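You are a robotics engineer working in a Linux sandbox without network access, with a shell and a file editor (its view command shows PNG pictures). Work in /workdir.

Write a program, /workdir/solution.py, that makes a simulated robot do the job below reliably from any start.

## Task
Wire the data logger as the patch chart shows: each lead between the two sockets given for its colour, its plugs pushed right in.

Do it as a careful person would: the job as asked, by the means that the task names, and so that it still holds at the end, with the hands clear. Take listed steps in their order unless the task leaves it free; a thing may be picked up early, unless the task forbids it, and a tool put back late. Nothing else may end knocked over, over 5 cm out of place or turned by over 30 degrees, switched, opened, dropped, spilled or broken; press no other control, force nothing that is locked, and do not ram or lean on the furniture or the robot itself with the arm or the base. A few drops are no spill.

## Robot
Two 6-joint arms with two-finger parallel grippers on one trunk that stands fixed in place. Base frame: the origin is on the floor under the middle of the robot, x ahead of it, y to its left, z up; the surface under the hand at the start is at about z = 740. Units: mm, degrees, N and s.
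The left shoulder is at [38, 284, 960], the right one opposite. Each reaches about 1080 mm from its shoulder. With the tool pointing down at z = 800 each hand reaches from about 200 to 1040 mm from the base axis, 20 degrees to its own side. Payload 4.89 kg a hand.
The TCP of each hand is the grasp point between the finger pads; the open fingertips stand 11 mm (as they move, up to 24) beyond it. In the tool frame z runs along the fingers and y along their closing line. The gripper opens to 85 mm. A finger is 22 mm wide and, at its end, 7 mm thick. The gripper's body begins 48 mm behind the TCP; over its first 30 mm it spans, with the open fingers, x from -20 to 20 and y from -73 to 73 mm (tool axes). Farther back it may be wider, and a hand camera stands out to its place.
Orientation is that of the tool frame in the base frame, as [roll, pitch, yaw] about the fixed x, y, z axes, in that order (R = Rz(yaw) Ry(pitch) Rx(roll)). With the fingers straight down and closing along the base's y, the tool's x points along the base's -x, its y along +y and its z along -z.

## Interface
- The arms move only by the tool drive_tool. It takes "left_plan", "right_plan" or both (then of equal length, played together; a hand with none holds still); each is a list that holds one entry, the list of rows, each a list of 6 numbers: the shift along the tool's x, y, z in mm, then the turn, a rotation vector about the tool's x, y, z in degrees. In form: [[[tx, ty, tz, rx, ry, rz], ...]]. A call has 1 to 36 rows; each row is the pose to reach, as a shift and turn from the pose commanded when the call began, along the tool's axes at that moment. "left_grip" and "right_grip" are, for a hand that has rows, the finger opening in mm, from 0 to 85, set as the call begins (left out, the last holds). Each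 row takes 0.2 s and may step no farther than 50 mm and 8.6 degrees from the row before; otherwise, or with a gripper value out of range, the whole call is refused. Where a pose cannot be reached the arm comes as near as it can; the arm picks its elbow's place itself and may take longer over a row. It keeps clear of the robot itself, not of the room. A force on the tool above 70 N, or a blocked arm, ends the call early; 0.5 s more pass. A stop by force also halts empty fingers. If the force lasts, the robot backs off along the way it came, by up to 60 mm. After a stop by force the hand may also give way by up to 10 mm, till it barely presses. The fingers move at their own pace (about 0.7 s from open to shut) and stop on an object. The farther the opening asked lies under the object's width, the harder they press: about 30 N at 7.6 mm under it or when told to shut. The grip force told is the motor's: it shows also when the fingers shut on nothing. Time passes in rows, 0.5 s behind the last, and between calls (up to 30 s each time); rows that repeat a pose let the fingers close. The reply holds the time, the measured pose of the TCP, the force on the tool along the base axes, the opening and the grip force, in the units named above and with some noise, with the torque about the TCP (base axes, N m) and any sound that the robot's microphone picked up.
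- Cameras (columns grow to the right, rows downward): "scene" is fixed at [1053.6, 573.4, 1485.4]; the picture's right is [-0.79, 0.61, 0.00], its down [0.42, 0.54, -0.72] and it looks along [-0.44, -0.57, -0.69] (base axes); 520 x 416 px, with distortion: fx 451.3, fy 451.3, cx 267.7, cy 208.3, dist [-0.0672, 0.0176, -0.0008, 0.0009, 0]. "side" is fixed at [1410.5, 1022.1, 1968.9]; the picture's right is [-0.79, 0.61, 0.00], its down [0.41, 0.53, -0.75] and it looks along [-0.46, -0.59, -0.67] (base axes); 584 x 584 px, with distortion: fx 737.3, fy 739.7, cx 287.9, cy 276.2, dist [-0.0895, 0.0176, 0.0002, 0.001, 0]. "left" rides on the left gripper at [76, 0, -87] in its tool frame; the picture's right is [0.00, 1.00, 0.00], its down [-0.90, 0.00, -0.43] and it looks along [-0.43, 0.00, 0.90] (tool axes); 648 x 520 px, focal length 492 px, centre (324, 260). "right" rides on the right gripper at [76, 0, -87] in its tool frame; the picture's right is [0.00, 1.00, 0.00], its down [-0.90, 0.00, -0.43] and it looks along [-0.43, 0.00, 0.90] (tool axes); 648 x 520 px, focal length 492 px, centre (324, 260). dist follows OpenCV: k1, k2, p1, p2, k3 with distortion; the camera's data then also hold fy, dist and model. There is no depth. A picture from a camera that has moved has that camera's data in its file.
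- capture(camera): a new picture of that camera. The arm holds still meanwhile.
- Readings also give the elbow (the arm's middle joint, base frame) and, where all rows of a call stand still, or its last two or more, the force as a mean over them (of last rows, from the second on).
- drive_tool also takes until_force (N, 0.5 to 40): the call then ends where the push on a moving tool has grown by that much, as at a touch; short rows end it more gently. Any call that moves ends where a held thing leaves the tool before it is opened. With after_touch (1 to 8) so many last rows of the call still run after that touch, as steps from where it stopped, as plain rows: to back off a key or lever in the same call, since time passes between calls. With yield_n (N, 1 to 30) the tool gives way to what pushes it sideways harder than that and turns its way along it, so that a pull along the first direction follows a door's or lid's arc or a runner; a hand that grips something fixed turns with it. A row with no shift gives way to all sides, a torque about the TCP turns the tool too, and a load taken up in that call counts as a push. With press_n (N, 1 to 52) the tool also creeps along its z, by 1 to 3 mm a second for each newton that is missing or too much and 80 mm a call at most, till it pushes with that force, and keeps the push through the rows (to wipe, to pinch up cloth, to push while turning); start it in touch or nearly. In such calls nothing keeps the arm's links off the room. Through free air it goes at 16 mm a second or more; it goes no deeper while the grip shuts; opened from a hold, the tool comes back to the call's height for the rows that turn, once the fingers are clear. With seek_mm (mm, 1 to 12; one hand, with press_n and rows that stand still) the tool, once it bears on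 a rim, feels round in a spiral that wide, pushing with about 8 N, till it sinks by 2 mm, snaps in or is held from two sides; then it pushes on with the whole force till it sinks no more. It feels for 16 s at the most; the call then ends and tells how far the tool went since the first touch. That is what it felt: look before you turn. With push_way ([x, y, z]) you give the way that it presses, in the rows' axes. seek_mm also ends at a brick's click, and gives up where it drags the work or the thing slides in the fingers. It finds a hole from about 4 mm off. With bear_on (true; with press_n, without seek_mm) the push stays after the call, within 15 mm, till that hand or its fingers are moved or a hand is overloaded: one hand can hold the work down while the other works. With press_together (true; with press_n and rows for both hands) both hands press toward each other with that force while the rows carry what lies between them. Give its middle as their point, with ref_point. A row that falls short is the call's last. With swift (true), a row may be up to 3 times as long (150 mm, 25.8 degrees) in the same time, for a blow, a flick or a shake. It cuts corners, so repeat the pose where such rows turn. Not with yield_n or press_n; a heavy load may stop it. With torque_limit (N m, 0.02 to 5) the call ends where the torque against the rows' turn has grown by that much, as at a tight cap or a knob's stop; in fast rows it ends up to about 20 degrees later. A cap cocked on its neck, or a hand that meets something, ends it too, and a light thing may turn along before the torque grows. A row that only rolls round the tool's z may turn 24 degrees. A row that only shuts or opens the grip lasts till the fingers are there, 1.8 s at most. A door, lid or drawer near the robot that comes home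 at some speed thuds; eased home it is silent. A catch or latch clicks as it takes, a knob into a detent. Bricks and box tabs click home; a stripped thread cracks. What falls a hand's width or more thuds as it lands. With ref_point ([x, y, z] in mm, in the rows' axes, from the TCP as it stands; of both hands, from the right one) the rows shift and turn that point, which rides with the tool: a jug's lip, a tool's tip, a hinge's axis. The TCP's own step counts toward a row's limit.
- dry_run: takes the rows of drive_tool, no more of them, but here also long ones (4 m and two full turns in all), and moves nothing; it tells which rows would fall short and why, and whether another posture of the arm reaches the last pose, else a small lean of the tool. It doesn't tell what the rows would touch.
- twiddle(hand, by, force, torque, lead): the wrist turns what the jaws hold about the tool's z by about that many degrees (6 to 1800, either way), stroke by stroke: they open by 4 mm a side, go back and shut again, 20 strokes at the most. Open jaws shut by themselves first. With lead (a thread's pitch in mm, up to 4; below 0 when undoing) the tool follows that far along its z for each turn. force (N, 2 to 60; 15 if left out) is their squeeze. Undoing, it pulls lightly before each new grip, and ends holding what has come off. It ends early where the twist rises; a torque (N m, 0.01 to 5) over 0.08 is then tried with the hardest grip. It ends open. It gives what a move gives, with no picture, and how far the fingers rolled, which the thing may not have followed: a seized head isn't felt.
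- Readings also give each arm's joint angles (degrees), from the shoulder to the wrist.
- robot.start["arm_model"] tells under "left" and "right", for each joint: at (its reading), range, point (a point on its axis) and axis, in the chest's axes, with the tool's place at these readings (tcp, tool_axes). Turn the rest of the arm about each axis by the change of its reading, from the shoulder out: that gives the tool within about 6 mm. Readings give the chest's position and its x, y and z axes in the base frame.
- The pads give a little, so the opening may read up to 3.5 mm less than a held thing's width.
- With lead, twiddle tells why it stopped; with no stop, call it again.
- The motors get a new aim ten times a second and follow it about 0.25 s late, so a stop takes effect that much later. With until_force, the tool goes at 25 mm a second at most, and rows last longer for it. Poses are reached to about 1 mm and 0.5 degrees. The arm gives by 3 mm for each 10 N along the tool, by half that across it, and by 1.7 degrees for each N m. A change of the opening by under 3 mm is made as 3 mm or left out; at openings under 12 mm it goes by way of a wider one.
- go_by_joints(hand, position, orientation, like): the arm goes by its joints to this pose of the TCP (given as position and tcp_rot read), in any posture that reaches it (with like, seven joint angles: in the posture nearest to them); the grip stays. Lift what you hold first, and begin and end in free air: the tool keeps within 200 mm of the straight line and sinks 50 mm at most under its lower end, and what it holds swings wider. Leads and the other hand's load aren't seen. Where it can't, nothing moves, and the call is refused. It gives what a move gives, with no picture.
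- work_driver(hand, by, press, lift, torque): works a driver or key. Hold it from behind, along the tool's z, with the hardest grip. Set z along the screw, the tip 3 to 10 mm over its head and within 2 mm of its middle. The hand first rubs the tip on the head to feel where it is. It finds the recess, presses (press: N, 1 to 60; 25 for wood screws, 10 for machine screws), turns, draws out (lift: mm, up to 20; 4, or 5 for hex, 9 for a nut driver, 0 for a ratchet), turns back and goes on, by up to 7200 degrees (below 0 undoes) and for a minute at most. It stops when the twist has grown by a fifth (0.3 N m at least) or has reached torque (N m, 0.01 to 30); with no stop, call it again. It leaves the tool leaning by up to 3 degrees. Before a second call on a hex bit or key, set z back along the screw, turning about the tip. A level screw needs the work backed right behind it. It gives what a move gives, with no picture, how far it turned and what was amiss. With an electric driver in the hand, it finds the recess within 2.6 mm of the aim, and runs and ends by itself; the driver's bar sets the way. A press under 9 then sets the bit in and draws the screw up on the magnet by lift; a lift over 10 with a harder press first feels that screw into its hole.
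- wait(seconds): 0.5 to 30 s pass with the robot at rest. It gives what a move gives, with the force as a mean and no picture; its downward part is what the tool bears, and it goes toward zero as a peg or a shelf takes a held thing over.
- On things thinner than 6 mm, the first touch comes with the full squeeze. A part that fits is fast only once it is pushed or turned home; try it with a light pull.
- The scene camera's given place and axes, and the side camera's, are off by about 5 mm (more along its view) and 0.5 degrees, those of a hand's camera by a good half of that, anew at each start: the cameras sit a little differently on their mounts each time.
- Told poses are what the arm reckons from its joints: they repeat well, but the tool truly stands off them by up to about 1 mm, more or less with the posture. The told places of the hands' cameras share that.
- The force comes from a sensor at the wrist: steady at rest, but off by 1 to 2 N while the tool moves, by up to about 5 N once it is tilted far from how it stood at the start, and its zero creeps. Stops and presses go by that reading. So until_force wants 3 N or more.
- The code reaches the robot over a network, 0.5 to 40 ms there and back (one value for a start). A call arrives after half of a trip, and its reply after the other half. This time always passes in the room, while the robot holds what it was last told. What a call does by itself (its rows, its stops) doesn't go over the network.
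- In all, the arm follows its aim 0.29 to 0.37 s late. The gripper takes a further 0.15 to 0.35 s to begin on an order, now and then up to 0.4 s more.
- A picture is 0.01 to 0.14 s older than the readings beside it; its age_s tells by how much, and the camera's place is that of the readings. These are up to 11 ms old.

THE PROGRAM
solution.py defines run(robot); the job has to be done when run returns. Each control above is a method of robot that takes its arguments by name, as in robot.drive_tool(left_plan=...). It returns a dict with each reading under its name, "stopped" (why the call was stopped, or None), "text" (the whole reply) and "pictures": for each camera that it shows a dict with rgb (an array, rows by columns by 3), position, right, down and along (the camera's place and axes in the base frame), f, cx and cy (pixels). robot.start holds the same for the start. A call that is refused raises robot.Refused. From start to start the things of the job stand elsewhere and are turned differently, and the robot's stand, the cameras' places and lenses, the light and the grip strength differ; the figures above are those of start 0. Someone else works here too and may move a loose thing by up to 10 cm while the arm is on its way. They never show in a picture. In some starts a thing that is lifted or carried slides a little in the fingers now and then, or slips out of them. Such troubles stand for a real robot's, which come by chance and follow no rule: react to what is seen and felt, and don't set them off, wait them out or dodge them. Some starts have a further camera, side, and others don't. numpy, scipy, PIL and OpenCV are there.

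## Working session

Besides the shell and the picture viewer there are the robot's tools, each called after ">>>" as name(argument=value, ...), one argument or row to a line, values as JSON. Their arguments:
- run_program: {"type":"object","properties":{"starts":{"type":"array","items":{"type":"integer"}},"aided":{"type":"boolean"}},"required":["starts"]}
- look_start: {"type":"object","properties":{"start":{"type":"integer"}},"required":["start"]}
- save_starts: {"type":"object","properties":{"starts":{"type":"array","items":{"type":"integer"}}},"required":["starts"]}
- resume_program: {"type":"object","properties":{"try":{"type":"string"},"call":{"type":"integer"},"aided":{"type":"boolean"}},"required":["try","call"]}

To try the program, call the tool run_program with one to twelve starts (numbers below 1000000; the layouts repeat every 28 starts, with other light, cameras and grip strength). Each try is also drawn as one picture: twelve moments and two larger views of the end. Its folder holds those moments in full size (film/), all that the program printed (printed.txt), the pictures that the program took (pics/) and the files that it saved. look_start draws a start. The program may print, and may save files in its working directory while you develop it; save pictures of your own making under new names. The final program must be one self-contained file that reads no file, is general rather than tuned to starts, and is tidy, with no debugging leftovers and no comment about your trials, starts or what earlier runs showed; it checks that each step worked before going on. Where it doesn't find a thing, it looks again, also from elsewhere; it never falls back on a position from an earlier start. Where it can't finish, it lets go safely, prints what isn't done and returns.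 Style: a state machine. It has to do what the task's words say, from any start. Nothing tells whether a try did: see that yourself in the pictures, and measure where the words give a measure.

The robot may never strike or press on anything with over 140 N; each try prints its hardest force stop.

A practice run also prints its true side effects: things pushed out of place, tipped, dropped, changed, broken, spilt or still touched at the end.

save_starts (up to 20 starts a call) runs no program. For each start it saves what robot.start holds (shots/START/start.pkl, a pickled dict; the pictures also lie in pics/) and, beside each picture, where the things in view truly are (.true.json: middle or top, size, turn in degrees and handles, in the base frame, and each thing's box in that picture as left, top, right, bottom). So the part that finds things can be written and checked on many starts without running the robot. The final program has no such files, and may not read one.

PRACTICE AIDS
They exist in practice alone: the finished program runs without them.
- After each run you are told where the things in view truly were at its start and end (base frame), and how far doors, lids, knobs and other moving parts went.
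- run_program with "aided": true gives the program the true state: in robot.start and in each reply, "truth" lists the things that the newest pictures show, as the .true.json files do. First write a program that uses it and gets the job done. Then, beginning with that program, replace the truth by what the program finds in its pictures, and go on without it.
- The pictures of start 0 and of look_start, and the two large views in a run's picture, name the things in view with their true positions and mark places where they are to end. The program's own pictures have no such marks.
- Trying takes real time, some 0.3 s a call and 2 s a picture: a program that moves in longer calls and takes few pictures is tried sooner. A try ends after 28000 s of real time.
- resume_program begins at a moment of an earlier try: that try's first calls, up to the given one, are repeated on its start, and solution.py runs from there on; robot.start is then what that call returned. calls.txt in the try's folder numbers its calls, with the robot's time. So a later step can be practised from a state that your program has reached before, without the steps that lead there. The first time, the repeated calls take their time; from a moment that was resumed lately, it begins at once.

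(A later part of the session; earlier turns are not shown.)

```bash
cd /workdir && sed -n 210,448p src/h_job.py
```

```text
                   key=lambda order: sum(harms[pair] for pair in itertools.combinations(order, 2)))

    # ------------------------------------------------------------ states: choosing the next plug

    def open_leads(self):
        """In their order, but a lead that is begun comes first, and a stubborn one waits."""
        leads = [lead for lead in self.order if self.empty_sockets(lead) and self.attempts[lead] < MOST_ATTEMPTS]
        return sorted(leads, key=lambda lead: (self.attempts[lead] // 18, len(self.empty_sockets(lead))))

    def mate(self, plug):
        return next((other for other in self.loose_plugs(plug.colour) if other is not plug), None)

    def awkward(self, plug):
        """Whether a plug is out of reach, or well inside a loop that is there or will be before its turn."""
        return (not within_reach(self.arms, plug)
                or any(loop.depth(plug) > 8 for _, loop in self.loops_around(plug.colour)))

    def onward(self, socket):
        """1 where the other socket of its lead lies to the right of this one, else -1."""
        return 1 if socket == self.sockets_of(self.wiring[socket])[0] else -1

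    def bend(self, plug, socket):
        """1 where the cord bends to the right on its way to the mate, else -1. It keeps that bend of itself."""
        mate = self.mate(plug)
        if mate is None:
            return self.onward(socket)
        return 1 if (plug.at(-BOOT_END) - mate.at(-BOOT_END)) @ (plug.axes + mate.axes)[:, 1] > 0 else -1

    def trouble(self, plug, socket):
        """What speaks against leaving the mate where it lies: it would be covered or dragged, or it is awkward."""
        mate = self.mate(plug)
        if mate is None:
            return 0.0
        here, there = (self.row.along(each.at(-BOOT_END)) for each in (plug, mate))
        target = SOCKET_STEPS[socket]
        drag = length(mate.at(-BOOT_END) - self.row.point(target, PIN + AIM_OUT + BOOT_END, 0)) - (CORD - 90)
        return 3.0 * ((target - here) * np.sign(there - here) > 15) + max(drag, 0.0) / 30 + 5.0 * self.awkward(mate)

    def crossers(self, lead):
        """The loose plugs of the untouched leads that cross this one."""
        return [plug for plug in self.loose
                if frozenset((lead, plug.colour)) in self.contacts and len(self.empty_sockets(plug.colour)) == 2]

    def must_hang(self, plug, socket):
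        """Whether the lead has to be lifted free on the way to this socket, and still can be."""
        lead = plug.colour
        return (len(self.empty_sockets(lead)) == 2 and self.draws[lead] < 3 and socket not in self.far_sockets
                and bool(self.crossers(lead) or self.trouble(plug, socket) > 2.5))

    def hanging_cost(self, plug, socket):
        """A lead lifted by the end next to a crossing takes the other one along; and its mate needs room to land."""
        side, here = self.bend(plug, socket), self.row.along(plug.at(-BOOT_END))
        hooked = any((here - self.row.along(other.at(-BOOT_END))) * side > 0 for other in self.crossers(plug.colour))
        crowd = sum(abs(self.row.along(other.front) - SOCKET_STEPS[socket] - 90 * side) < 60
                    for other in self.loose if other.colour != plug.colour)
        return 2.5 + 2.0 * hooked + 1.2 * crowd

    def best_pair(self, lead):
        """The plug of a lead that goes in next and its socket, or None."""
        def cost(pair):
            plug, socket = pair
            return ((self.hanging_cost if self.must_hang(*pair) else self.trouble)(*pair)
                    + twist_cost(self.sockets_of(lead)) * (self.bend(*pair) != self.onward(socket))
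                    + abs(SOCKET_STEPS[socket] - self.row.along(plug.front)) / 300 + 3 * (socket in self.far_sockets)
                    + 6 * self.awkward(plug) + 4 * (len(self.tries(plug)) // 3))

        return min(itertools.product(self.loose_plugs(lead), self.empty_sockets(lead)), key=cost, default=None)

    def can_be_freed(self, plug):
        """Whether a plug may be buried, since its mate can pull it out."""
        return self.mate(plug) is not None and not self.awkward(self.mate(plug))

    def in_the_way(self, lead):
        """Plugs that this lead's loop would bury, the outermost first, but for those that are hard to move."""
        def stays(plug):
            moves = self.moves_aside[lead, plug.colour]
            hard = self.tries(plug) or moves > 1 or not within_reach(self.arms, plug)
            return (depth(plug) <= 14 * moves or moves > 4 or len(self.tries(plug)) > 2
                    or hard and self.can_be_freed(plug))

        depth = self.loop(lead).depth
        return sorted((plug for plug in self.loose if plug.colour != lead and not stays(plug)), key=depth)

    def unseen(self):
        """The leads with a loose plug whose place isn't known, as long as it is worth looking for it."""
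        leads = self.open_leads()
        return [lead for lead in leads if len(self.loose_plugs(lead)) < len(self.empty_sockets(lead))
                and (self.searches[lead] < 3 or lead == leads[0] and not self.loose_plugs(lead))]

    def next_errand(self):
        """The plug to take next and its socket, which is None where it is only to be laid aside; or None."""
        lead = self.open_leads()[0]
        return next(((plug, None) for plug in self.in_the_way(lead)), None) or self.best_pair(lead)

    def can_unplug(self, socket):
        return socket not in self.far_sockets and self.pulls[socket] < 2

    def choose(self):
        if not self.open_leads():
            return self.inspect
        if self.stirred:
            return self.survey
        lead = self.open_leads()[0]
        for self.socket in self.place.seated.intersection(self.sockets_of(lead)):
            if self.setbacks[lead] > 4 and self.can_unplug(self.socket):
                return self.unplug
        if self.unseen():
            return self.search
        self.plug, self.socket = self.next_errand()
        self.attempts[lead] += 0.5 if self.socket is None else 1
        self.setbacks[lead] += self.socket is not None
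        return self.study

    def search(self):
        """Looks over the bench for a lead's plugs, from its sockets outward, each time from another side."""
        self.use(self.arms[0])
        lead = self.unseen()[0]
        way, tilt = ((0, 10), (25, 22), (-25, 5), (-45, 22))[self.searches[lead] % 4]
        self.searches[lead] += 1
        known = [self.row.along(plug.front) for plug in self.loose_plugs(lead)]
        middle = np.mean(known or SOCKET_STEPS[self.sockets_of(lead)])
        for aside, out in ((0, 160), (-190, 160), (190, 160), (0, 60), (-380, 160), (380, 160), (0, 270)):
            if -130 < middle + aside < SOCKET_STEPS[-1] + 160:
                self.note_plugs(self.look_at(self.row.point(middle + aside, out, 0), 290, way, tilt))
            if len(self.loose_plugs(lead)) == len(self.empty_sockets(lead)):
                return self.choose
        self.attempts[lead] += 3 * (lead == self.open_leads()[0])
        self.setbacks[lead] += 2
        return self.choose

    def study(self):
        """Looks closely at the plug and what lies around it, and decides how to take it."""
        self.use(self.arms[0])
        way, tilt = ((0, 5), (25, 12), (-25, 0))[self.looks % 3]
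        self.looks += 1
        view = self.look_at(self.plug.at(-BOOT_END), 230, way, tilt)
        plugs = self.note_plugs(view)
        if all(length(plug.front - self.plug.front) > 10 for plug in plugs):
            self.tried.append((self.plug.at(-BODY / 2), None))
        errand = self.open_leads() and not self.unseen() and self.next_errand()
        if not errand or not any(errand[0] is plug for plug in plugs) or length(errand[0].front - self.plug.front) > 75:
            return self.choose
        self.plug, self.socket = errand

        others = list({id(plug): plug for plug in self.loose + plugs if plug is not self.plug}.values())
        self.clutter = Clutter(view, self.plug, others + self.place.standing() + self.place.standing(20.0))
        self.note_contacts(self.clutter)
        if self.socket is None:
            self.moves_aside[self.open_leads()[0], self.plug.colour] += 1
        else:
            self.hanging, self.side = self.must_hang(self.plug, self.socket), self.bend(self.plug, self.socket)
        self.inserter = self.arms[0] if self.socket is None else inserting_arm(self.place, self.arms, self.socket)
        tried = list(filter(None, self.tries(self.plug)))
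        self.pick = choose_pick(self.place, self.arms, self.clutter, self.socket, self.inserter, tried)
        self.tried.append((self.plug.at(-BODY / 2), self.pick and self.pick.grasp))
        if self.pick is None:
            return self.choose
        return self.approach if self.pick.direct else self.find_rest

    def find_rest(self):
        """Looks for a place to lay the plug, where it is out of the way or can be taken better."""
        anchors = [self.row.sockets[socket] - BOOT_END * self.row.inward
                   for socket in self.sockets_of(self.plug.colour) if socket in self.place.seated]
        aside = self.socket is None
        wishes = (anchors, self.loops_around(self.plug.colour), 1 if aside else 3 + self.setbacks[self.plug.colour],
                  self.spurned[self.plug.colour])
        takers = self.inserter, self.arms[0]
        self.rest = choose_rest(self.place, self.pick, takers, self.clutter, *wishes)
        if self.rest:
            clutter = Clutter(self.look_at(self.rest.at(-BOOT_END), 320, 0, 0), self.plug, self.clutter.others)
            self.rest = choose_rest(self.place, self.pick, takers, clutter, *wishes)
        if self.rest is None or aside and self.row.out(self.rest.front) > SAFE_OUT and self.can_be_freed(self.plug):
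            return self.choose
        self.spurned[self.plug.colour].append(self.rest.at(-BODY / 2))
        return self.approach

    # ------------------------------------------------------------ states: picking a plug up and laying it down

    def approach(self):
        """A last look from just above tells whether the plug still lies there."""
        pick = self.pick
        self.use(pick.arm)
        hover = above(pick.pose, HOVER)
        if not self.travel(hover, pick.grasp.opening) or length(self.arm.pose.position - hover.position) > 15:
            return self.choose
        if pick.grasp.on_cord:
            return self.grip
        view = self.arm.look()
        plug = best_match(pick.plug, view, np.arange(-6, 7, 2), np.arange(-4.5, 5, 1.5), [0], [0], (0, 6), (-5, 0, 5))
        pick.plug = plug = fit_plug(plug, [view], (3, 3, 0.5, 0.1, 2, 6))
        if likeness(plug, view) < 0.42 or colour_of(plug, view) != plug.colour or turned_round(plug, view, 0.08):
            return self.choose
        return self.grip

    def grip(self):
        arm, pick, grasp = self.arm, self.pick, self.pick.grasp
        level = Plug(pick.plug.front * [1, 1, 0] + (self.row.bench + BODY_HALF) * UP,
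                     level_axes(pick.plug.forward * [1, 1, 0]), pick.plug.colour)
        pose = grasp.pose(level)
        arm.move(above(pose, 40))
        landed = arm.move(pose, pace=5, until_force=6)
        if arm.pose.position[2] - pose.position[2] > 4:
            self.retreat(above(arm.pose, HOVER))
            return self.choose
        if not landed:
            arm.move(arm.pose.shifted(0.4 * UP))
        arm.grip(0)
        narrowest, widest = (12.5, 19.0) if grasp.on_body else (1.8, 9.5)
        if not narrowest < arm.width < widest:
            return self.let_go
        self.held = arm.pose.held(pose.holding(grasp.held(level)))
        if grasp.on_body:
            view, expected = arm.look(), arm.pose.holding(self.held)
            plug = best_match(expected, view, np.arange(-5, 5.1), (-1, 0, 1), [0], [0], (0, 6), (-2, 0, 2))
            plug = fit_plug(plug, [view], (3, 1.5, 0.8, 0.1, 2.5, 2), expected)
            if cord_between_fingers(plug, view, grasp) or (pick.direct and arm.width > 15.2):
                return self.let_go
            self.held = arm.pose.held(plug)
        self.loose, self.looks = [plug for plug in self.loose if plug is not self.plug], 0
        return self.lift

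    def lift(self):
        """Draws the plug out from under the cords that lie on it and raises it; what stays on the pin is tipped off."""
        arm, pick = self.arm, self.pick
        ahead = self.clutter.crossings[self.clutter.crossings > pick.grasp.along]
        start, needed = arm.pose.shifted(1.5 * UP), PIN + 12 - ahead.min() if len(ahead) else 0.0
        back = np.clip(OUTMOST + 40 - self.row.out(self.plug.at(-BOOT_END)), 0.0, needed)
        if not self.guarded(start.shifted(-back * pick.plug.forward)):
            back = 0.0
            self.guarded(start)
        if not self.guarded(arm.pose.shifted(30 * UP)):
            return self.put_down
        self.trail = [arm.pose]
        tipped = Pose(arm.pose.position + 25 * UP, turn(pick.plug.axes[:, 1], 40) @ arm.pose.axes)
        if back < needed - 10 and self.place.fits(arm, tipped, 2 * BODY_HALF):
            self.guarded(tipped, self.trail[0])
        if not pick.direct:
            return self.shift
        return self.draw_out if self.hanging else self.carry
```

```bash
cd /workdir && cat src/g_plan.py; awk 'length>120{print FILENAME": "FNR": "length}' src/*.py
```

```text
# ---------------------------------------------------------------- planning

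@cache
def hand_points(opening):
    """Points on the skin of the hand and its camera, in the tool's axes."""
    half, tip = opening / 2, fingertip(opening)
    sections = np.array([(-200, 45, 45), (-80, 38, 45), (-78, 20, 65 + 0.1 * opening), (-48, 20, 58 + 0.18 * opening),
                         (tip - 54, 16, min(half + 40, 73)), (tip - 46, 14, min(half + 33, 73)),
                         (tip - 37, 11, half + 15), (tip - 8, 11, half + 12.5), (tip, 11, half + 7)])
    points = []
    for z in np.concatenate([np.arange(-200, -80, 30), np.linspace(-80, tip, 18)]):
        thick, wide = (np.interp(z, sections[:, 0], sections[:, column]) for column in (1, 2))
        points += [(x, y, z) for x in (-thick, 0, thick) for y in (-wide, -0.6 * wide, 0.6 * wide, wide)]
    camera = CAMERA_PLACE + np.array(list(itertools.product((-24, 0, 24), repeat=3))) + [0, 0, -12]
    return np.concatenate([points, camera])


class Workplace:
    """What the arms have to keep clear of: the bench, the boxes, the chart and the plugs that are in."""

    def __init__(self, row):
        self.row, self.card, self.seated = row, None, set()

    def taken(self, socket):
        """The place as it will be once a plug is in this socket."""
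        place = Workplace(self.row)
        place.card, place.seated = self.card, self.seated | {socket}
        return place

    def standing(self, gap=0.0):
        """The plugs that are in, drawn out by `gap`."""
        return [Plug(self.row.sockets[socket] - gap * self.row.inward, level_axes(self.row.inward))
                for socket in self.seated]

    def lying(self, view, known):
        """The loose plugs in a picture."""
        middles = [view.on_level(view.project(plug.at(-BODY / 2)), self.row.bench + BODY_HALF)
                   for plug in self.standing()]
        return [plug for plug in find_plugs(view, self.row, known)
                if all(length(plug.at(-BODY / 2) - middle) > 14 for middle in middles)]

    def room(self, arm, pose):
        """How far the forearm and the wrist stay from the boxes and the chart."""
        joints = arm.posture(pose).joints
        links = np.linspace(joints[..., :-1, :], joints[..., 1:, :], 10)
        return np.min([thing.distance(links).min(axis=(0, -1)) for thing in (self.row, self.card) if thing],
                      axis=0) - LINK_RADIUS

    def fits(self, arm, pose, opening, socket=None, spare=5.0):
        points = pose.place(hand_points(round(opening)))
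        touching = (self.row.distance(points) < 1.5) | (points[..., 2] < self.row.bench)
        if self.card:
            touching |= self.card.distance(points) < 25
        along, out = self.row.along(points), self.row.out(points)
        for index in self.seated - {socket}:
            distance = np.hypot(along - SOCKET_STEPS[index], points[..., 2] - self.row.first[2])
            touching |= (distance < np.where(out < BODY + 2, 10.0, 5.0)) & (out < BOOT_END + 4)
        return arm.reaches(pose, spare) & (self.room(arm, pose) > 0) & ~touching.any(axis=-1)

    def seat(self, arm, held, socket, gap=0.0, start=(PIN + AIM_OUT, AIM_UP)):
        """The axes in which the arm best brings a held plug from `start` (out, up) to within `gap` of home, or None."""
        rolls = np.arange(-20.0, 56.0, 2.0)
        axes = level_axes(self.row.inward) @ Rotation.from_euler("x", rolls[:, None], degrees=True).as_matrix()
        good, spare = np.ones(len(rolls), bool), np.inf
        for out, height in ((gap, 0), (PIN + 3, 0), start):
            pose = pose_that_puts(held, self.row.sockets[socket] - out * self.row.inward + height * UP, axes)
            good &= self.fits(arm, pose, RELEASE if out == gap else 2 * BODY_HALF, socket,
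                              spare=3.0 if height == 0 else -20.0)
            spare = np.minimum(spare, np.minimum(arm.posture(pose).spare, 10 + self.room(arm, pose)))
        costs = np.where(good, np.abs(rolls) + 0.6 * np.maximum(30 - spare, 0), np.inf)
        return axes[costs.argmin()] if good.any() else None


@dataclass(frozen=True)
class Grasp:
    """Where along a lying plug the fingers pinch, how the tool stands to it, and how high the fingertips stay."""
    along: float
    pitch: float
    yaw: float = 0.0
    roll: float = 0.0
    lift: float = 1.3

    @property
    def on_body(self):
        return -BODY < self.along < 0

    @property
    def on_cord(self):
        return self.along < -BOOT_END

    @property
    def skew(self):
        return abs(wrap(2 * self.yaw) / 2)

    @property
    def opening(self):
        return (RELEASE if self.on_body else 14) + 0.36 * self.skew

    @property
    def exact(self):
        """Whether it holds the plug well enough to put it into a socket."""
        return -BODY < self.along < -17 and abs(self.yaw) <= 30 and self.roll == 0 and 15 <= self.pitch <= 40

    def pose(self, plug):
        forward, tip = direction(heading(plug.forward) + self.yaw), fingertip(self.opening)
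        axes, slope = tool_axes(forward, self.pitch, self.roll), np.tan(np.radians(self.pitch)) + 1e-6
        pinch = (min(6 / slope, 22 * np.hypot(1, slope) - 6 * slope) - 6 * slope) / 2
        position = plug.at(self.along) - pinch * forward - axes @ [-11, 0, tip]
        dip = abs(axes[2, 1]) * (self.opening / 2 + 7)
        return Pose(position + (self.lift + dip - BODY_HALF) * UP, axes)

    def held(self, plug):
        """The plug in the tool's axes, once the fingers have turned it straight."""
        axes = turn(UP, self.yaw if abs(self.yaw) < 90 else wrap(self.yaw + 180)) @ plug.axes
        return self.pose(plug).held(Plug(plug.at(self.along) - self.along * axes[:, 0], axes, plug.colour))


def all_grasps(cord):
    """Each grasp with what speaks against it, clutter aside; `cord` holds the places where the cord can be taken."""
    pitches = {30: 0.0, 22: 0.2, 15: 0.35, 40: 0.3, 50: 0.6, 8: 0.5}
    for (along, cost), pitch, yaw, roll, lift in itertools.product(
            {-21: 0.0, -25: 0.4, -12: 0.3}.items(), pitches, (0, 15, -15, 30, -30, 45, -45, 180, 155, -155),
            (0, 14), (1.3, 5.0)):
        grasp = Grasp(along, pitch, yaw, roll, lift)
        yield grasp, cost + pitches[pitch] + (grasp.skew / 32) ** 2 + roll / 12 + 1.2 * (lift > 2) + abs(yaw) // 90
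    for along, pitch, yaw in itertools.product((16, 23, *cord), (8, 20, 30), (0, 20, -20, 180)):
        grasp = Grasp(along, pitch, yaw, lift=1.3 if along > 0 else 0.2)
        yield grasp, 1.2 + max(-along, 0) / 70 + pitch / 40 + grasp.skew / 30 + abs(yaw) // 90


def trace_cord(view, plug, own, other):
    """Points on the plug's cord, 5 mm apart, as far as it can be followed. `own` and `other` are pictures of cords."""
    bends = np.array([0, 6, -6, 14, -14, 25, -25])
    paths = (plug.at(-BOOT_END) - 3 * UP)[None, None]
    ways, scores = np.array([heading(-plug.forward)]), np.zeros(1)
    for _ in range(36):
        ways = (ways[:, None] + bends).ravel()
        paths = np.repeat(paths, len(bends), axis=0)
        ends = paths[:, -1] + 5 * direction(ways)
        found = np.maximum(view.sample(own, ends), 0.6 * view.sample(other, ends)) * view.shows(ends)
        scores = (scores[:, None] - (bends / 40) ** 2).ravel() + found
        order = np.argsort(-scores)
        distinct = np.unique(np.round(np.column_stack([ends, ways / 8])[order]), axis=0, return_index=True)[1]
        best = order[np.sort(distinct)[:150]]
        paths, ways, scores = np.concatenate([paths, ends[:, None]], axis=1)[best], ways[best], scores[best]
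    lost = (np.maximum(view.sample(own, paths[0]), view.sample(other, paths[0])) < 0.25) | ~view.shows(paths[0])
    gaps = np.flatnonzero(np.convolve(lost, np.ones(4), "valid") > 3.5)
    return paths[0, :max(gaps[0], 2)] if len(gaps) else paths[0]


class Clutter:
    """What a picture shows around a lying plug: its own cord, other plugs, and cords beside or across it."""

    def __init__(self, view, plug, others=()):
        self.view, self.plug, self.others = view, plug, others
        self.scale = scale = view.focus / (view.position[2] - plug.front[2])
        disc = cv2.getStructuringElement(cv2.MORPH_ELLIPSE, (2 * round(3.5 * scale) + 1,) * 2)
        ridges = np.clip((cv2.morphologyEx(view.light, cv2.MORPH_TOPHAT, disc) - 0.06) / 0.12, 0, 1)
        self.foreign = self.thick(view.foreign(plug.colour))
        self.own = self.thick(ridges * (1 - view.vivid) if plug.colour == "grey" else view.painted(plug.colour))
        self.strand = trace_cord(view, plug, self.own, self.foreign)
        rest = np.maximum(view.vivid, 0.7 * ridges) * (1 - self.silhouette(scale))
        self.cords = np.maximum(self.thick(rest), self.foreign)

    def thick(self, image):
        """Weakens what is thinner than a cord."""
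        return cv2.blur(image, (round(2.5 * self.scale) | 1,) * 2)

    def touching(self, row):
        """The colours of the cords that cross the plug's cord."""
        seen = np.flatnonzero(self.view.sample(self.own, self.strand) > 0.5)
        strand = self.strand[:seen.max(initial=0) + 1]
        around = strand[:, None] + 3.5 * direction(np.arange(0, 360, 30))
        around = around[row.out(around) < BENCH_EDGE + 30]
        return {colour for colour in HUES if colour != self.plug.colour and len(around)
                and self.view.sample(self.thick(self.view.painted(colour)) * self.foreign, around).max() > 0.7}

    def silhouette(self, scale):
        """1 on the plug and its cord."""
        mask = np.zeros(self.view.light.shape, np.float32)
        for ends, half in (((0, -BODY), BODY_HALF - 1), ((PIN, -BOOT_END), PIN_RADIUS)):
            corners = np.array(list(itertools.product(ends, (-half, half), (-half, half))), float)
            hull = cv2.convexHull(np.round(self.view.project(self.plug.place(corners))).astype(np.int32))
            cv2.fillConvexPoly(mask, hull, 1.0)
            cv2.polylines(mask, [hull], True, 1.0, round(4 * scale) + 1)
        return cv2.polylines(mask, [np.round(self.view.project(self.strand)).astype(np.int32)], False, 1.0,
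                             round(9 * scale))

    @cached_property
    def crossings(self):
        """The places along the plug where a cord lies over it."""
        places = np.arange(-BOOT_END, PIN)
        half = np.where((places > -BODY) & (places < 0), BODY_HALF, PIN_RADIUS)
        on, beside = ([self.plug.place(np.column_stack([places, side * wide, half])) for side in sides]
                      for wide, sides in ((half - 2, (-1, 0, 1)), (half + 5, (-1, 1))))
        nearby = cv2.dilate(self.view.sample(self.cords, np.array(beside)), np.ones((1, 13), np.uint8))
        return places[(self.view.sample(self.foreign, np.array(on)).max(axis=0) > 0.7) | (nearby.min(axis=0) > 0.6)]

    @cached_property
    def handles(self):
        """For places on the cord, the plug as it would lie if the cord ran straight from there."""
        handles = {}
        for index in range(2, len(self.strand) - 2, 2):
            if self.view.sample(self.own, self.strand[index - 1:index + 2]).min() > 0.5:
                along, axes = -BOOT_END - 5 * index, level_axes(self.strand[index - 2] - self.strand[index + 2])
                handles[along] = Plug(self.strand[index] + 3 * UP - along * axes[:, 0], axes, self.plug.colour)
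        return handles

    def cord_at(self, points):
        """How surely a cord lies at each of these points."""
        unseen = 0.3 * (~self.view.shows(points) | self.view.hides(points))
        return np.maximum(self.view.sample(self.cords, points), unseen)

    def against(self, grasp, pose):
        """The cost of what the fingers would land on, or shut on besides the plug."""
        tip, half = fingertip(grasp.opening), grasp.opening / 2
        local = np.array([(x, y, tip - back) for x in np.linspace(-11, 11, 7) for back in (0, 4, 9, 16, 24)
                          for y in np.linspace(-1, 1, 15) * (half + (8 if back < 8 else 12.5))])
        points = pose.place(local)
        heights, between = points[:, 2] - self.plug.front[2] + BODY_HALF, np.abs(local[:, 1]) < half
        cords = self.cord_at(points) * np.where(heights < 4.5, 7.0, np.where(between, 3.0, 1.5)) * (heights < 20)
        crossed = np.any((self.crossings - grasp.along < 12) & (self.crossings - grasp.along > -16))
        return 9 * crossed + 12 * any(other.over(points, 1.0).any() for other in self.others) + cords.max()


@dataclass
class Pick:
    """An arm and a grasp, the plug as the grasp takes it to lie, and whether it can go straight into its socket."""
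    arm: Arm
    grasp: Grasp
    plug: Plug
    direct: bool

    @property
    def pose(self):
        return self.grasp.pose(self.plug)


def inserting_arm(place, arms, socket):
    """The first of the arms that can put a plug into this socket, or None."""
    plug = Plug(np.zeros(3), np.eye(3))
    return next((arm for arm in arms for pitch in (30, 22, 15, 40)
                 if place.seat(arm, Grasp(-21, pitch).held(plug), socket) is not None), None)


def within_reach(arms, plug):
    """Whether an arm gets its fingers round the body of a lying plug."""
    return any(arm.reaches(Grasp(-21, pitch, yaw).pose(plug))
               for arm in arms for pitch in (30, 50) for yaw in (0, 30, -30, 180))


def choose_pick(place, arms, clutter, socket, inserter, tried):
    """The best way to take a plug up, or None. Without a socket it is only to be moved."""
    @cache
    def seats(pitch, along, lift):
        return place.seat(inserter, Grasp(along, pitch, lift=lift).held(clutter.plug), socket) is not None

    if inserter is None:
        return None
    grasps, costs = zip(*all_grasps(clutter.handles))
    plugs = [clutter.handles.get(grasp.along, clutter.plug) for grasp in grasps]
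    poses = [grasp.pose(plug) for grasp, plug in zip(grasps, plugs)]
    stack = Pose(np.array([pose.position for pose in poses]), np.array([pose.axes for pose in poses]))
    options = []
    for arm in arms:
        posture = arm.posture(stack)
        for index in np.flatnonzero(arm.reaches(stack, 3.0) & (arm.side * posture.twist < 75)):
            grasp = grasps[index]
            direct = (socket is not None and arm is inserter and grasp.exact
                      and seats(grasp.pitch, grasp.along, grasp.lift))
            cost = costs[index] + 3.0 * (not direct) + 4.0 * (arm is not arms[0] and not direct)
            cost += max(15 - posture.spare[index], 0) / 10
            cost += sum(1.5 * (abs(old.along - grasp.along) < 6) + 0.5 * (old.pitch == grasp.pitch)
                        + 2.0 * (old == grasp) for old in tried)
            options.append((cost, Pick(arm, grasp, plugs[index], direct), poses[index]))
    best, least = None, np.inf
    for cost, pick, pose in sorted(options, key=lambda option: option[0]):
        if cost >= least:
            break
        cost += clutter.against(pick.grasp, pose)
        if cost < least and all(place.fits(pick.arm, step, pick.grasp.opening, spare=3.0)
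                                for step in (pose, above(pose, HOVER))):
            best, least = pick, cost
    return best


def above(pose, distance):
    """The pose drawn back, between straight up and back along the fingers."""
    return pose.shifted(distance * unit(UP - pose.axes[:, 2]))


def cord_between_fingers(plug, view, grasp):
    """Whether another lead's cord lies on the part of the plug that the fingers hold."""
    top = plug.place(np.array([(x, y, BODY_HALF) for x in np.arange(-12, 13) + grasp.along for y in np.arange(-5, 6)]))
    return np.mean(view.sample(view.foreign(plug.colour), top) > 0.8) > 0.12


class Loop:
    """The part of the bench that a lead's cord encloses once it is plugged in, or sweeps on its way there."""

    def __init__(self, row, sockets, plugs):
        ends = SOCKET_STEPS[sockets]
        swept = [*ends, *(row.along(plug.at(-BOOT_END)) for plug in plugs)]
        self.row, self.spans = row, [(min(alongs), max(alongs)) for alongs in (ends, swept)]
        self.reach = 0.95 * np.sqrt(max(CORD ** 2 - np.ptp(ends) ** 2, 0.0)) / 2
        self.fullness = np.interp(np.ptp(ends), (80, 160, 200), (2.3, 2.0, 1.6))

    def depth(self, plug):
        """About how far inside a plug lies, with room for the fingers round its body; below 0 it is outside."""
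        points, room = plug.place(np.array([(PIN, 0, 0), (0, 0, 0), (-BODY, 0, 0)])), np.array([3.0, 20.0, 20.0])
        along, out = self.row.along(points), np.maximum(self.row.out(points) - BOOT_END, 0.0)
        depths = []
        for left, right in self.spans:
            aside = along - (left + right) / 2
            share = np.linalg.norm([aside / ((right - left) / 2 + room), out / (self.reach + room)], self.fullness, 0)
            depths.append(np.hypot(aside, out) * (1 / np.maximum(share, 1e-6) - 1))
        return np.max(depths, axis=(0, -1))


def resting_places(row, alongs, outs, yaws):
    """Plugs lying at all these places, and a row (along, out, yaw) for each."""
    steps = np.array(list(itertools.product(alongs, outs, yaws)), float)
    axes = level_axes(direction(row.yaw + steps[:, 2]))
    return Plug(row.point(steps[:, :1], steps[:, 1:2] + BODY, BODY_HALF) + BODY * axes[..., 0], axes), steps.T


def stretch_costs(rests, takers):
    """How hard plugs are to reach for the takers, of whom the first is preferred."""
    poses = pose_that_puts(Grasp(-21, 22).held(Plug(np.zeros(3), np.eye(3))), rests.front, rests.axes)
    return np.min([np.where(taker.reaches(poses, 15.0), 3.0 * rank + np.maximum(70 - taker.posture(poses).spare, 0) / 50,
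                            np.inf) for rank, taker in enumerate(takers)], axis=0)


def clutter_costs(rests, clutter):
    """What lies where these plugs would lie, where the fingers would land, and where their cords would run."""
    def patch(xs, ys):
        return rests.place(np.array(list(itertools.product(np.arange(*xs, 3), np.arange(*ys, 3), [-4.0]))))

    costs = (3 * clutter.cord_at(patch((-34, -4), (-21, 22))).max(axis=-1)
             + 2 * clutter.cord_at(patch((-43, 31), (-6, 7))).max(axis=-1)
             + 1.5 * clutter.view.sample(clutter.foreign, patch((-90, -43), (-3, 4))).max(axis=-1))
    spine = np.array([(x, 0, 0) for x in np.arange(-BOOT_END, PIN + 1, 10)])
    for other in clutter.others:
        apart = np.linalg.norm(rests.place(spine)[:, :, None] - other.place(spine), axis=-1).min(axis=(1, 2))
        costs += np.clip(42 - apart, 0, 25) / 3
    return costs


def place_costs(row, rests, clutter, loops):
    """What speaks against these places: clutter, the bench's edge, the boxes, and `loops`, each with its weight."""
    out = row.out(rests.at(-BODY)) - BODY
    costs = clutter_costs(rests, clutter) + np.interp(out, (70, 100, 130, 190, 230), (0.5, 0, 0, 1.0, 3.0))
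    for weight, loop in loops:
        costs += weight * np.interp(loop.depth(rests), (-16, -6, 0, 60), (0, 0.15, 1, 2))
    return costs


def choose_rest(place, pick, takers, clutter, anchors, loops, need, spurned):
    """A free place near by for the picked plug, or None. `need` weighs how well the takers get it there."""
    row, plug = place.row, clutter.plug
    here = row.along(plug.at(-BODY))
    alongs = here + np.arange(-760, 761, 8)
    rests, (along, _, yaw) = resting_places(row, alongs[(alongs > -70) & (alongs < min(here + 240, 720))],
                                            range(70, 231, 16), (0, 15, -15, 35, -35, 65, -65))
    poses = pose_that_puts(pick.grasp.held(pick.plug), rests.front + UP, rests.axes)
    swing = np.abs(pick.arm.posture(poses).twist - pick.arm.posture(pick.pose).twist)
    good = place.fits(pick.arm, poses, RELEASE) & (row.out(rests.at(-BOOT_END)) < OUTMOST) & (swing < 170)
    for anchor in anchors:
        good &= np.linalg.norm(rests.at(-BOOT_END) - anchor, axis=1) < CORD - 50
    costs = need * stretch_costs(rests, takers) + place_costs(row, rests, clutter, loops)
    costs += sum(1.2 * (np.linalg.norm(rests.at(-BODY / 2) - point, axis=1) < 30) for point in spurned)
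    costs += swing / 200 + (yaw / 50) ** 2 + np.abs(along - here) / 60
    for other in (other for other in clutter.others if other.colour):
        there = row.along(other.at(-BODY))
        costs += 2.5 * ((along - there) * (here - there) < 0)
        costs += (other.colour == plug.colour) * np.maximum(np.abs(along - there) - 130, 0) / 30
    costs = np.where(good, costs, np.inf)
    return replace(rests.pick(costs.argmin()), colour=plug.colour) if np.isfinite(costs.min()) else None


def twist_cost(sockets):
    """What speaks against twisting a lead out of its bend: between sockets that are near each other it curls up."""
    return np.interp(np.ptp(SOCKET_STEPS[sockets]), (160, 240), (6.0, 1.5))


def choose_landing(row, takers, clutter, loops, sockets, side):
    """A roomy place for a dangling plug beside the first socket, which its mate takes; its cord bends to `side`."""
    first, second = SOCKET_STEPS[sockets]
    alongs, outs, yaws = first + np.arange(-256, 257, 8), (100, 115, 130, 145), (0, 30, -30)
    rests, (along, out, _) = resting_places(row, alongs, outs, yaws)
    costs = 1.5 * np.minimum(stretch_costs(rests, takers), 10) + place_costs(row, rests, clutter, loops)
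    costs += np.abs(along - second) / 300 + np.interp(np.abs(along - first), (20, 40, 70), (6.0, 1.5, 0.0))
    costs += twist_cost(sockets) * (side * (along - first) < 0)
    costs += np.maximum(np.hypot(along - first, out) - (CORD - 90), 0) / 20 + np.maximum(out - 130, 0) / 30
    for there in (row.along(other.at(-BODY)) for other in clutter.others):
        costs += 1.0 * ((along - there) * (first - there) < 0)
    roomy = np.minimum(costs, 12).reshape(len(alongs), len(outs), -1).mean(axis=2).astype(np.float32)
    return replace(rests.pick(len(yaws) * cv2.GaussianBlur(roomy, (1, 7), 0).argmin()), colour=clutter.plug.colour)


def hanging_pose(place, arm, held, point, way=0.0):
    """The pose, nose up, that lets a held plug's cord hang from a point; turned and shifted as the reach asks."""
    shift, yaw, nose = np.array(list(itertools.product(range(0, 300, 20), (-35, 0, 20, 35, 50), (25, 40, 0))), float).T
    axes = level_axes(direction(place.row.yaw + yaw)) @ Rotation.from_euler("y", -nose[:, None], True).as_matrix()
    poses = pose_that_puts(held, point + np.outer(shift, place.row.rightward) + (BOOT_END + 25) * axes[..., 0], axes)
    costs = 3 * shift + np.abs(yaw - way) + np.abs(nose - 25) + 1e4 * ~place.fits(arm, poses, 2 * BODY_HALF, spare=10)
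    return poses.pick(costs.argmin())
src/g_plan.py: 332: 121
```

```bash
cd /workdir && cat dev/ed.py && cat dev/hook.py && cat dev/build.sh && cat src/f_arm.py
```

```text
def sub(f,a,b,n=1):
    f='/workdir/src/'+f+'.py' if '/' not in f else f
    s=open(f).read(); assert s.count(a)==n,(f,a,s.count(a)); open(f,'w').write(s.replace(a,b))
def between(f,a,b,new):
    """replaces from the start of a up to (not including) b"""
    f='/workdir/src/'+f+'.py'
    s=open(f).read(); assert s.count(a)==1,(a,s.count(a)); i=s.index(a); j=s.index(b,i) if b else len(s); open(f,'w').write(s[:i]+new+s[j:])


# ---- development hook
import pickle, time as _time
np.set_printoptions(precision=1, suppress=True, linewidth=200)
_LOG = open("log.txt", "w"); _SNAP = []; _G = dict(truth=None, t=0, n=0)
def _log(*a): print(*a, file=_LOG, flush=True)
_KNOWN = ("time", "left_", "right_", "chest", "left joints", "right joints")
class _Spy:
    def __init__(s, r): s._r = r; s.start = r.start; s.Refused = r.Refused
    def __getattr__(s, name):
        f = getattr(s._r, name)
        def g(**k):
            o = f(**k); _G["n"] += 1
            if name == "capture":
                _G["truth"] = o.get("truth"); _log(f"   #{_G['n']} capture")
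            else:
                _G["t"] = o["time"]; h = "left" if "left_plan" in k else "right"
                extra = [l[:150].replace("the force on the tool changed by as much as was asked", "TOUCH").split("; the commanded")[0] for l in o["text"].splitlines() if not l.startswith(_KNOWN) and not l.startswith("truth")]
                _log(f"   #{_G['n']} t{o['time']} {h[0]} rows{len(k.get(h+'_plan',[[]])[0])}", {a: b for a, b in k.items() if "plan" not in a and a != "push_way"} or "", o[h + "_position"], "f", o.get(h + "_mean force", o[h + "_wrist_force"]), "w", o[h + "_gripper_width"], o[h + "_gripper_force"], *extra)
            return o
        return g
_move = Arm.move
def _checked_move(self, *st, **k):
    ok = _move(self, *st, **k)
    e, a = length(self.pose.position - st[-1].position), angle_between(self.pose.axes, st[-1].axes)
    if ok and (e > 3 or a > 2): _log(f"      SHORT by {e:.1f} mm {a:.1f} deg")
    return ok
Arm.move = _checked_move
def _true(plug):
    T = _G["truth"]
    if not T or plug is None: return ""
    T = T["things"] if isinstance(T, dict) else T
    T = [t for t in T if t["name"] == f"{plug.colour} plug"]
    if not T: return ""
    t = min(T, key=lambda t: length(np.array(t["centre"]) - plug.at(-5)))
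    e = (plug.at(-5) - np.array(t["centre"])) @ level_axes(plug.forward)
    return f"ERR {e} yaw {wrap(heading(plug.forward) - t['yaw'] - 90):.1f} tilt est {np.degrees(np.arcsin(plug.forward[2])):.1f} true {90 - t['tilt']} at {t['centre']}"
def _p(p): return p and (p.front, p.axes, p.colour)
def _w(j, p): return f"{p.colour}({j.row.along(p.front):.0f},{j.row.out(p.front):.0f},{wrap(heading(p.forward) - j.row.yaw):.0f})"
def run(robot):
    job = Job(_Spy(robot)); state = job.find_boxes; t0 = _time.time(); trace = []; picks = 0
    while state:
        name = state.__name__; c0 = _time.process_time()
        _log(f"[{name}] t={_G['t']}")
        state = state()
        j = job
        if name == "read_wiring" and j.wiring: _log(j.row, j.arm.mount, "".join(j.wiring[i][0] for i in sorted(j.wiring)))
        if name in ("read_wiring", "search", "put_down", "survey", "land") and j.wiring: _log("   loose", *[_w(j, p) for p in j.loose], "contacts", ["/".join(p) for p in j.contacts], j.far_sockets)
        if name == "choose":
            if state == j.study: _log("=== socket", j.socket, j.plug.colour, "aside" if j.socket is None else "seat"); trace.append(f"\n#{_G['n']} {'~' if j.socket is None else j.socket} {_w(j, j.plug)}:")
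        else: trace.append("rest" if name == "find_rest" else name[:4])
        if name in ("study", "find_rest") and state == j.approach:
            if j.pick.direct: j.rest = j.pick.plug
            g = j.pick.grasp; picks += 1
            _log("  ", j.arm.name, g, "direct", j.pick.direct, "crossings", j.clutter.crossings, _w(j, j.plug), "rest", _w(j, j.rest), _true(j.plug))
            trace.append(f"{j.pick.arm.name[0]}({g.along:.0f},{g.pitch},{g.yaw},{g.roll:.0f},{g.lift}){'' if j.pick.direct else '>' + _w(j, j.rest)[len(j.plug.colour):]}")
        if name == "approach": _log("  ", j.pick.plug.front, _true(j.pick.plug))
        if name == "survey": trace.append("".join(l[0] if l != "grey" else "G" for l in j.open_leads()))
        if name == "land": trace.append(_w(j, j.loose[-1]))
        if name == "grip": trace.append(f"{j.arm.width}")
        if name in ("grip", "aim") and j.held is not None and state in (j.lift, j.enter): _log("   held", j.held.front, j.held.forward * 57.3, _true(j.arm.pose.holding(j.held)), "rowshift", j.row_here and j.row_here.first - j.row.first)
        if name in ("enter", "push"): _log(f"   gap {j.gap():.1f}")
        if name == "check" and j.plug: _log(f"   seen gap {j.row_here.out(j.plug.front):.1f}", _true(j.plug), j.row_here.first - j.row.first); trace.append(f"{j.row_here.out(j.plug.front):.1f}")
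        _SNAP.append(dict(state=name, n=_G["n"], socket=j.socket, arm=j.arm.name, mount=j.arm.mount, width=j.arm.width, pose=(j.arm.pose.position, j.arm.pose.axes), row=j.place and (j.row.first, j.row.yaw), row_here=j.row_here and j.row_here.first,
                          plug=_p(j.plug), held=_p(j.held), pick=j.pick and _p(j.pick.plug), rest=_p(j.rest), loose=[_p(p) for p in j.loose], truth=_G["truth"], seated=j.place and set(j.place.seated)))
        pickle.dump(_SNAP, open("snap.pkl", "wb")); open("trace.txt", "w").write(" ".join(trace) + "\n")
        if _G["t"] > 3600 and state == j.choose: state = j.finish
    print("seated", job.place and len(job.place.seated), "picks", picks, "sim", _G["t"], "real", round(_time.time() - t0))
cd /workdir; if [ "$1" = final ]; then cat src/*.py > solution.py; else cat src/*.py dev/hook.py > solution.py; fi; python -c "import ast;ast.parse(open('/workdir/solution.py').read())"; wc -l solution.py


# ---------------------------------------------------------------- the arms

@dataclass
class Pose:
    """The TCP and the tool's axes. Both may be stacks."""
    position: np.ndarray
    axes: np.ndarray

    def shifted(self, step):
        return Pose(self.position + step, self.axes)

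    def place(self, points):
        """Points given in the tool's axes, in the base frame."""
        return self.position[..., None, :] + points @ np.swapaxes(self.axes, -1, -2)

    def pick(self, index):
        return Pose(self.position[index], self.axes[index])

    def toward(self, other, share):
        swing = Rotation.from_matrix(self.axes.T @ other.axes).as_rotvec()
        return Pose(self.position + share * (other.position - self.position),
                    self.axes @ Rotation.from_rotvec(share * swing).as_matrix())

    def held(self, plug):
        """A plug in the tool's axes."""
        return Plug((plug.front - self.position) @ self.axes, self.axes.T @ plug.axes, plug.colour)

    def holding(self, held):
        """A held plug in the base frame."""
        return Plug(self.position + self.axes @ held.front, self.axes @ held.axes, held.colour)


def pose_that_puts(held, front, axes):
    """The pose that brings a held plug's front and axes there."""
    tool = axes @ held.axes.T
    return Pose(front - tool @ held.front, tool)


def viewing_pose(target, distance, way, tilt):
    """The pose whose camera looks at the target, along the heading `way` and tilted from straight down."""
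    axes = tool_axes(direction(way), tilt + CAMERA_TILT)
    return Pose(target - axes @ (distance * CAMERA_AXES[:, 2] + CAMERA_PLACE), axes)


@dataclass
class Posture:
    """An arm's joints from the elbow to the hand, its spare reach, and the turn and lean of its last joint."""
    joints: np.ndarray
    spare: np.ndarray
    twist: np.ndarray
    lean: np.ndarray


class Arm:
    def __init__(self, robot, name):
        self.robot, self.name, self.side = robot, name, 1 if name == "left" else -1
        self.shoulder = np.array(robot.start["chest position"]) + SHOULDER * [1, self.side, 1]
        self.mount, self.calibrated, self.stopped, self.snapped = np.zeros(6), False, "", False
        self.read(robot.start)
        self.aim = self.pose

    def read(self, reply):
        axes = Rotation.from_euler("xyz", reply[f"{self.name}_tcp_rot"], degrees=True).as_matrix()
        self.pose = Pose(np.array(reply[f"{self.name}_position"], float), axes)
        self.width = reply[f"{self.name}_gripper_width"]

    def posture(self, pose):
        along = pose.axes[..., 2]
        hand = pose.position - TOOL_LENGTH * along
        flat = (hand - self.shoulder) * [1, 1, 0]
        offset = np.arcsin(np.minimum(WRIST_OFFSET / np.linalg.norm(flat, axis=-1, keepdims=True), 1.0))
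        ahead = unit(flat) * np.cos(offset) + self.side * np.cross(UP, unit(flat)) * np.sin(offset)
        aside = np.cross(UP, ahead)
        link = unit(np.cross(along, aside))
        wrist = hand - WRIST_LINK * link + self.side * WRIST_OFFSET * aside
        span = np.linalg.norm(wrist - self.shoulder, axis=-1, keepdims=True)
        near = np.minimum((UPPER_ARM ** 2 + span ** 2 - FOREARM ** 2) / (2 * span), UPPER_ARM)
        line = unit(wrist - self.shoulder)
        elbow = self.shoulder + near * line + np.sqrt(UPPER_ARM ** 2 - near ** 2) * np.cross(line, aside)
        joints = np.stack([elbow, wrist, hand - WRIST_LINK * link, hand], axis=-2)
        twist = np.degrees(np.arctan2((link * pose.axes[..., 1]).sum(-1), -(link * pose.axes[..., 0]).sum(-1)))
        return Posture(joints, UPPER_ARM + FOREARM - span[..., 0], twist, np.abs((along * aside).sum(-1)))

    def reaches(self, pose, spare=5.0):
        posture = self.posture(pose)
        return ((posture.spare > spare) & (posture.spare < 580) & (np.abs(posture.twist) < 168)
                & (posture.lean < 0.99) & (posture.joints[..., 2].min(axis=-1) > BENCH_Z + 85))

    def drive(self, poses, grip=None, **options):
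        """Plays poses as rows; False if the call was stopped. Afterwards the arm is taken to be at its aim."""
        rows = [[*((pose.position - self.aim.position) @ self.aim.axes),
                 *Rotation.from_matrix(self.aim.axes.T @ pose.axes).as_rotvec(degrees=True)] for pose in poses]
        options[f"{self.name}_plan"] = [np.round(rows, 3).tolist()]
        if grip is not None:
            options[f"{self.name}_grip"] = float(grip)
        try:
            reply = self.robot.drive_tool(**options)
        except self.robot.Refused:
            self.stopped = "refused"
            return False
        self.read(reply)
        self.aim, self.stopped = self.pose, reply["stopped"] or ""
        self.snapped |= "snap" in reply["text"]
        return not self.stopped

    def path(self, start, end, pace):
        """Rows between two poses, turning the way that keeps the last joint off its stop."""
        swing = self.posture(start).twist - self.posture(end).twist
        if abs(swing) > 120:
            middle = Pose((start.position + end.position) / 2, turn(UP, swing / 2) @ start.axes)
            return self.path(start, middle, pace) + self.path(middle, end, pace)
        count = int(max(length(end.position - start.position) / pace, angle_between(start.axes, end.axes) / 7)) + 1
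        return [self.drawn_in(start.toward(end, index / count)) for index in range(1, count + 1)]

    def drawn_in(self, pose):
        """The pose, or the nearest one within reach."""
        posture = self.posture(pose)
        return pose.shifted(max(2.0 - posture.spare, 0.0) * unit(self.shoulder - posture.joints[1]))

    def move(self, *stations, pace=40.0, **options):
        """Goes from station to station; False if it was stopped on the way."""
        rows = [row for start, end in zip((self.aim, *stations), stations) for row in self.path(start, end, pace)]
        while rows:
            count = next((index for index, row in enumerate(rows)
                          if index == 34 or angle_between(self.aim.axes, row.axes) > 120), len(rows))
            part, rows = rows[:count], rows[count:]
            if not self.drive(part + part[-1:], **options):
                return False
            if rows:
                rows = self.path(self.aim, rows[0], pace) + rows[1:]
        return True

    def push(self, way, distance, **options):
        """Aims so far along a way that the arm's give makes a force, then lets the force go."""
        end = self.aim.shifted(distance * way)
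        if self.move(end, pace=3, **options):
            self.aim = end
        self.move(self.pose)

    def settle(self, pose):
        """Takes out what a move has left of its way."""
        for _ in range(2):
            if length(self.pose.position - pose.position) > 0.7 or angle_between(self.pose.axes, pose.axes) > 0.6:
                self.move(pose)

    def grip(self, opening):
        self.drive([self.aim] * 4, grip=opening)

    def look(self):
        return View(self.robot.capture(camera=self.name)["pictures"][self.name], self.mount, self.width)
```

```bash
cd /workdir && sed -n 192,212p src/h_job.py; ls runs; df -h /workdir | tail -1
```

```text
                    self.note_contacts(Clutter(view, plug))
        self.far_sockets = {socket for socket in set(self.wiring) - self.place.seated
                            if inserting_arm(self.place, self.arms[:1], socket) is None}
        self.order, self.stirred = self.best_order(), False
        return self.choose

    def best_order(self):
        """The order of the leads that buries the fewest loose plugs and leaves every socket within reach."""
        def harm(first, second):
            depths = [self.loop(first).depth(plug) for plug in self.loose_plugs(second)]
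            blocked = any(inserting_arm(self.place.taken(taken), self.arms, socket) is None
                          for socket in self.empty_sockets(second) for taken in self.empty_sockets(first)
                          if abs(socket - taken) == 1)
            return 30 * blocked + sum(1 + depth / 25 for depth in depths if depth > 0)

        leads = [self.wiring[source] for source in SOURCES]
        harms = {pair: harm(*pair) for pair in itertools.permutations(leads, 2)}
        return min(itertools.permutations(leads),
                   key=lambda order: sum(harms[pair] for pair in itertools.combinations(order, 2)))

    # ------------------------------------------------------------ states: choosing the next plug
003_start0
004_start0
005_start0
006_start1
006_start17
006_start20
006_start22
006_start26
006_start4
006_start7
006_start8
007_start0
008_start10
008_start2
008_start3
008_start5
008_start6
008_start9
009_start0
009_start1
010_start0
010_start1
010_start2
010_start3
010_start4
010_start7
011_start4
012_start4
013_start10
013_start11
013_start12
013_start17
013_start2
013_start20
013_start3
013_start4
013_start5
013_start6
013_start8
013_start9
014_start0
014_start1
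014_start11
014_start14
014_start15
014_start16
014_start18
014_start19
014_start20
014_start4
014_start6
014_start7
015_start11
015_start15
015_start4
015_start7
016_start0
016_start1
016_start11
016_start14
016_start15
016_start16
016_start18
016_start19
016_start20
016_start4
016_start6
016_start7
017_start0
017_start1
017_start11
017_start14
017_start15
017_start16
017_start18
017_start19
017_start20
017_start4
017_start6
017_start7
018_start0
018_start1
018_start11
018_start14
018_start15
018_start16
018_start18
018_start19
018_start20
018_start4
018_start6
018_start7
019_start30
019_start31
019_start33
019_start36
019_start37
019_start38
019_start40
019_start45
019_start49
019_start51
019_start52
/dev/vda        252G  7.5G   74G  10% /
```

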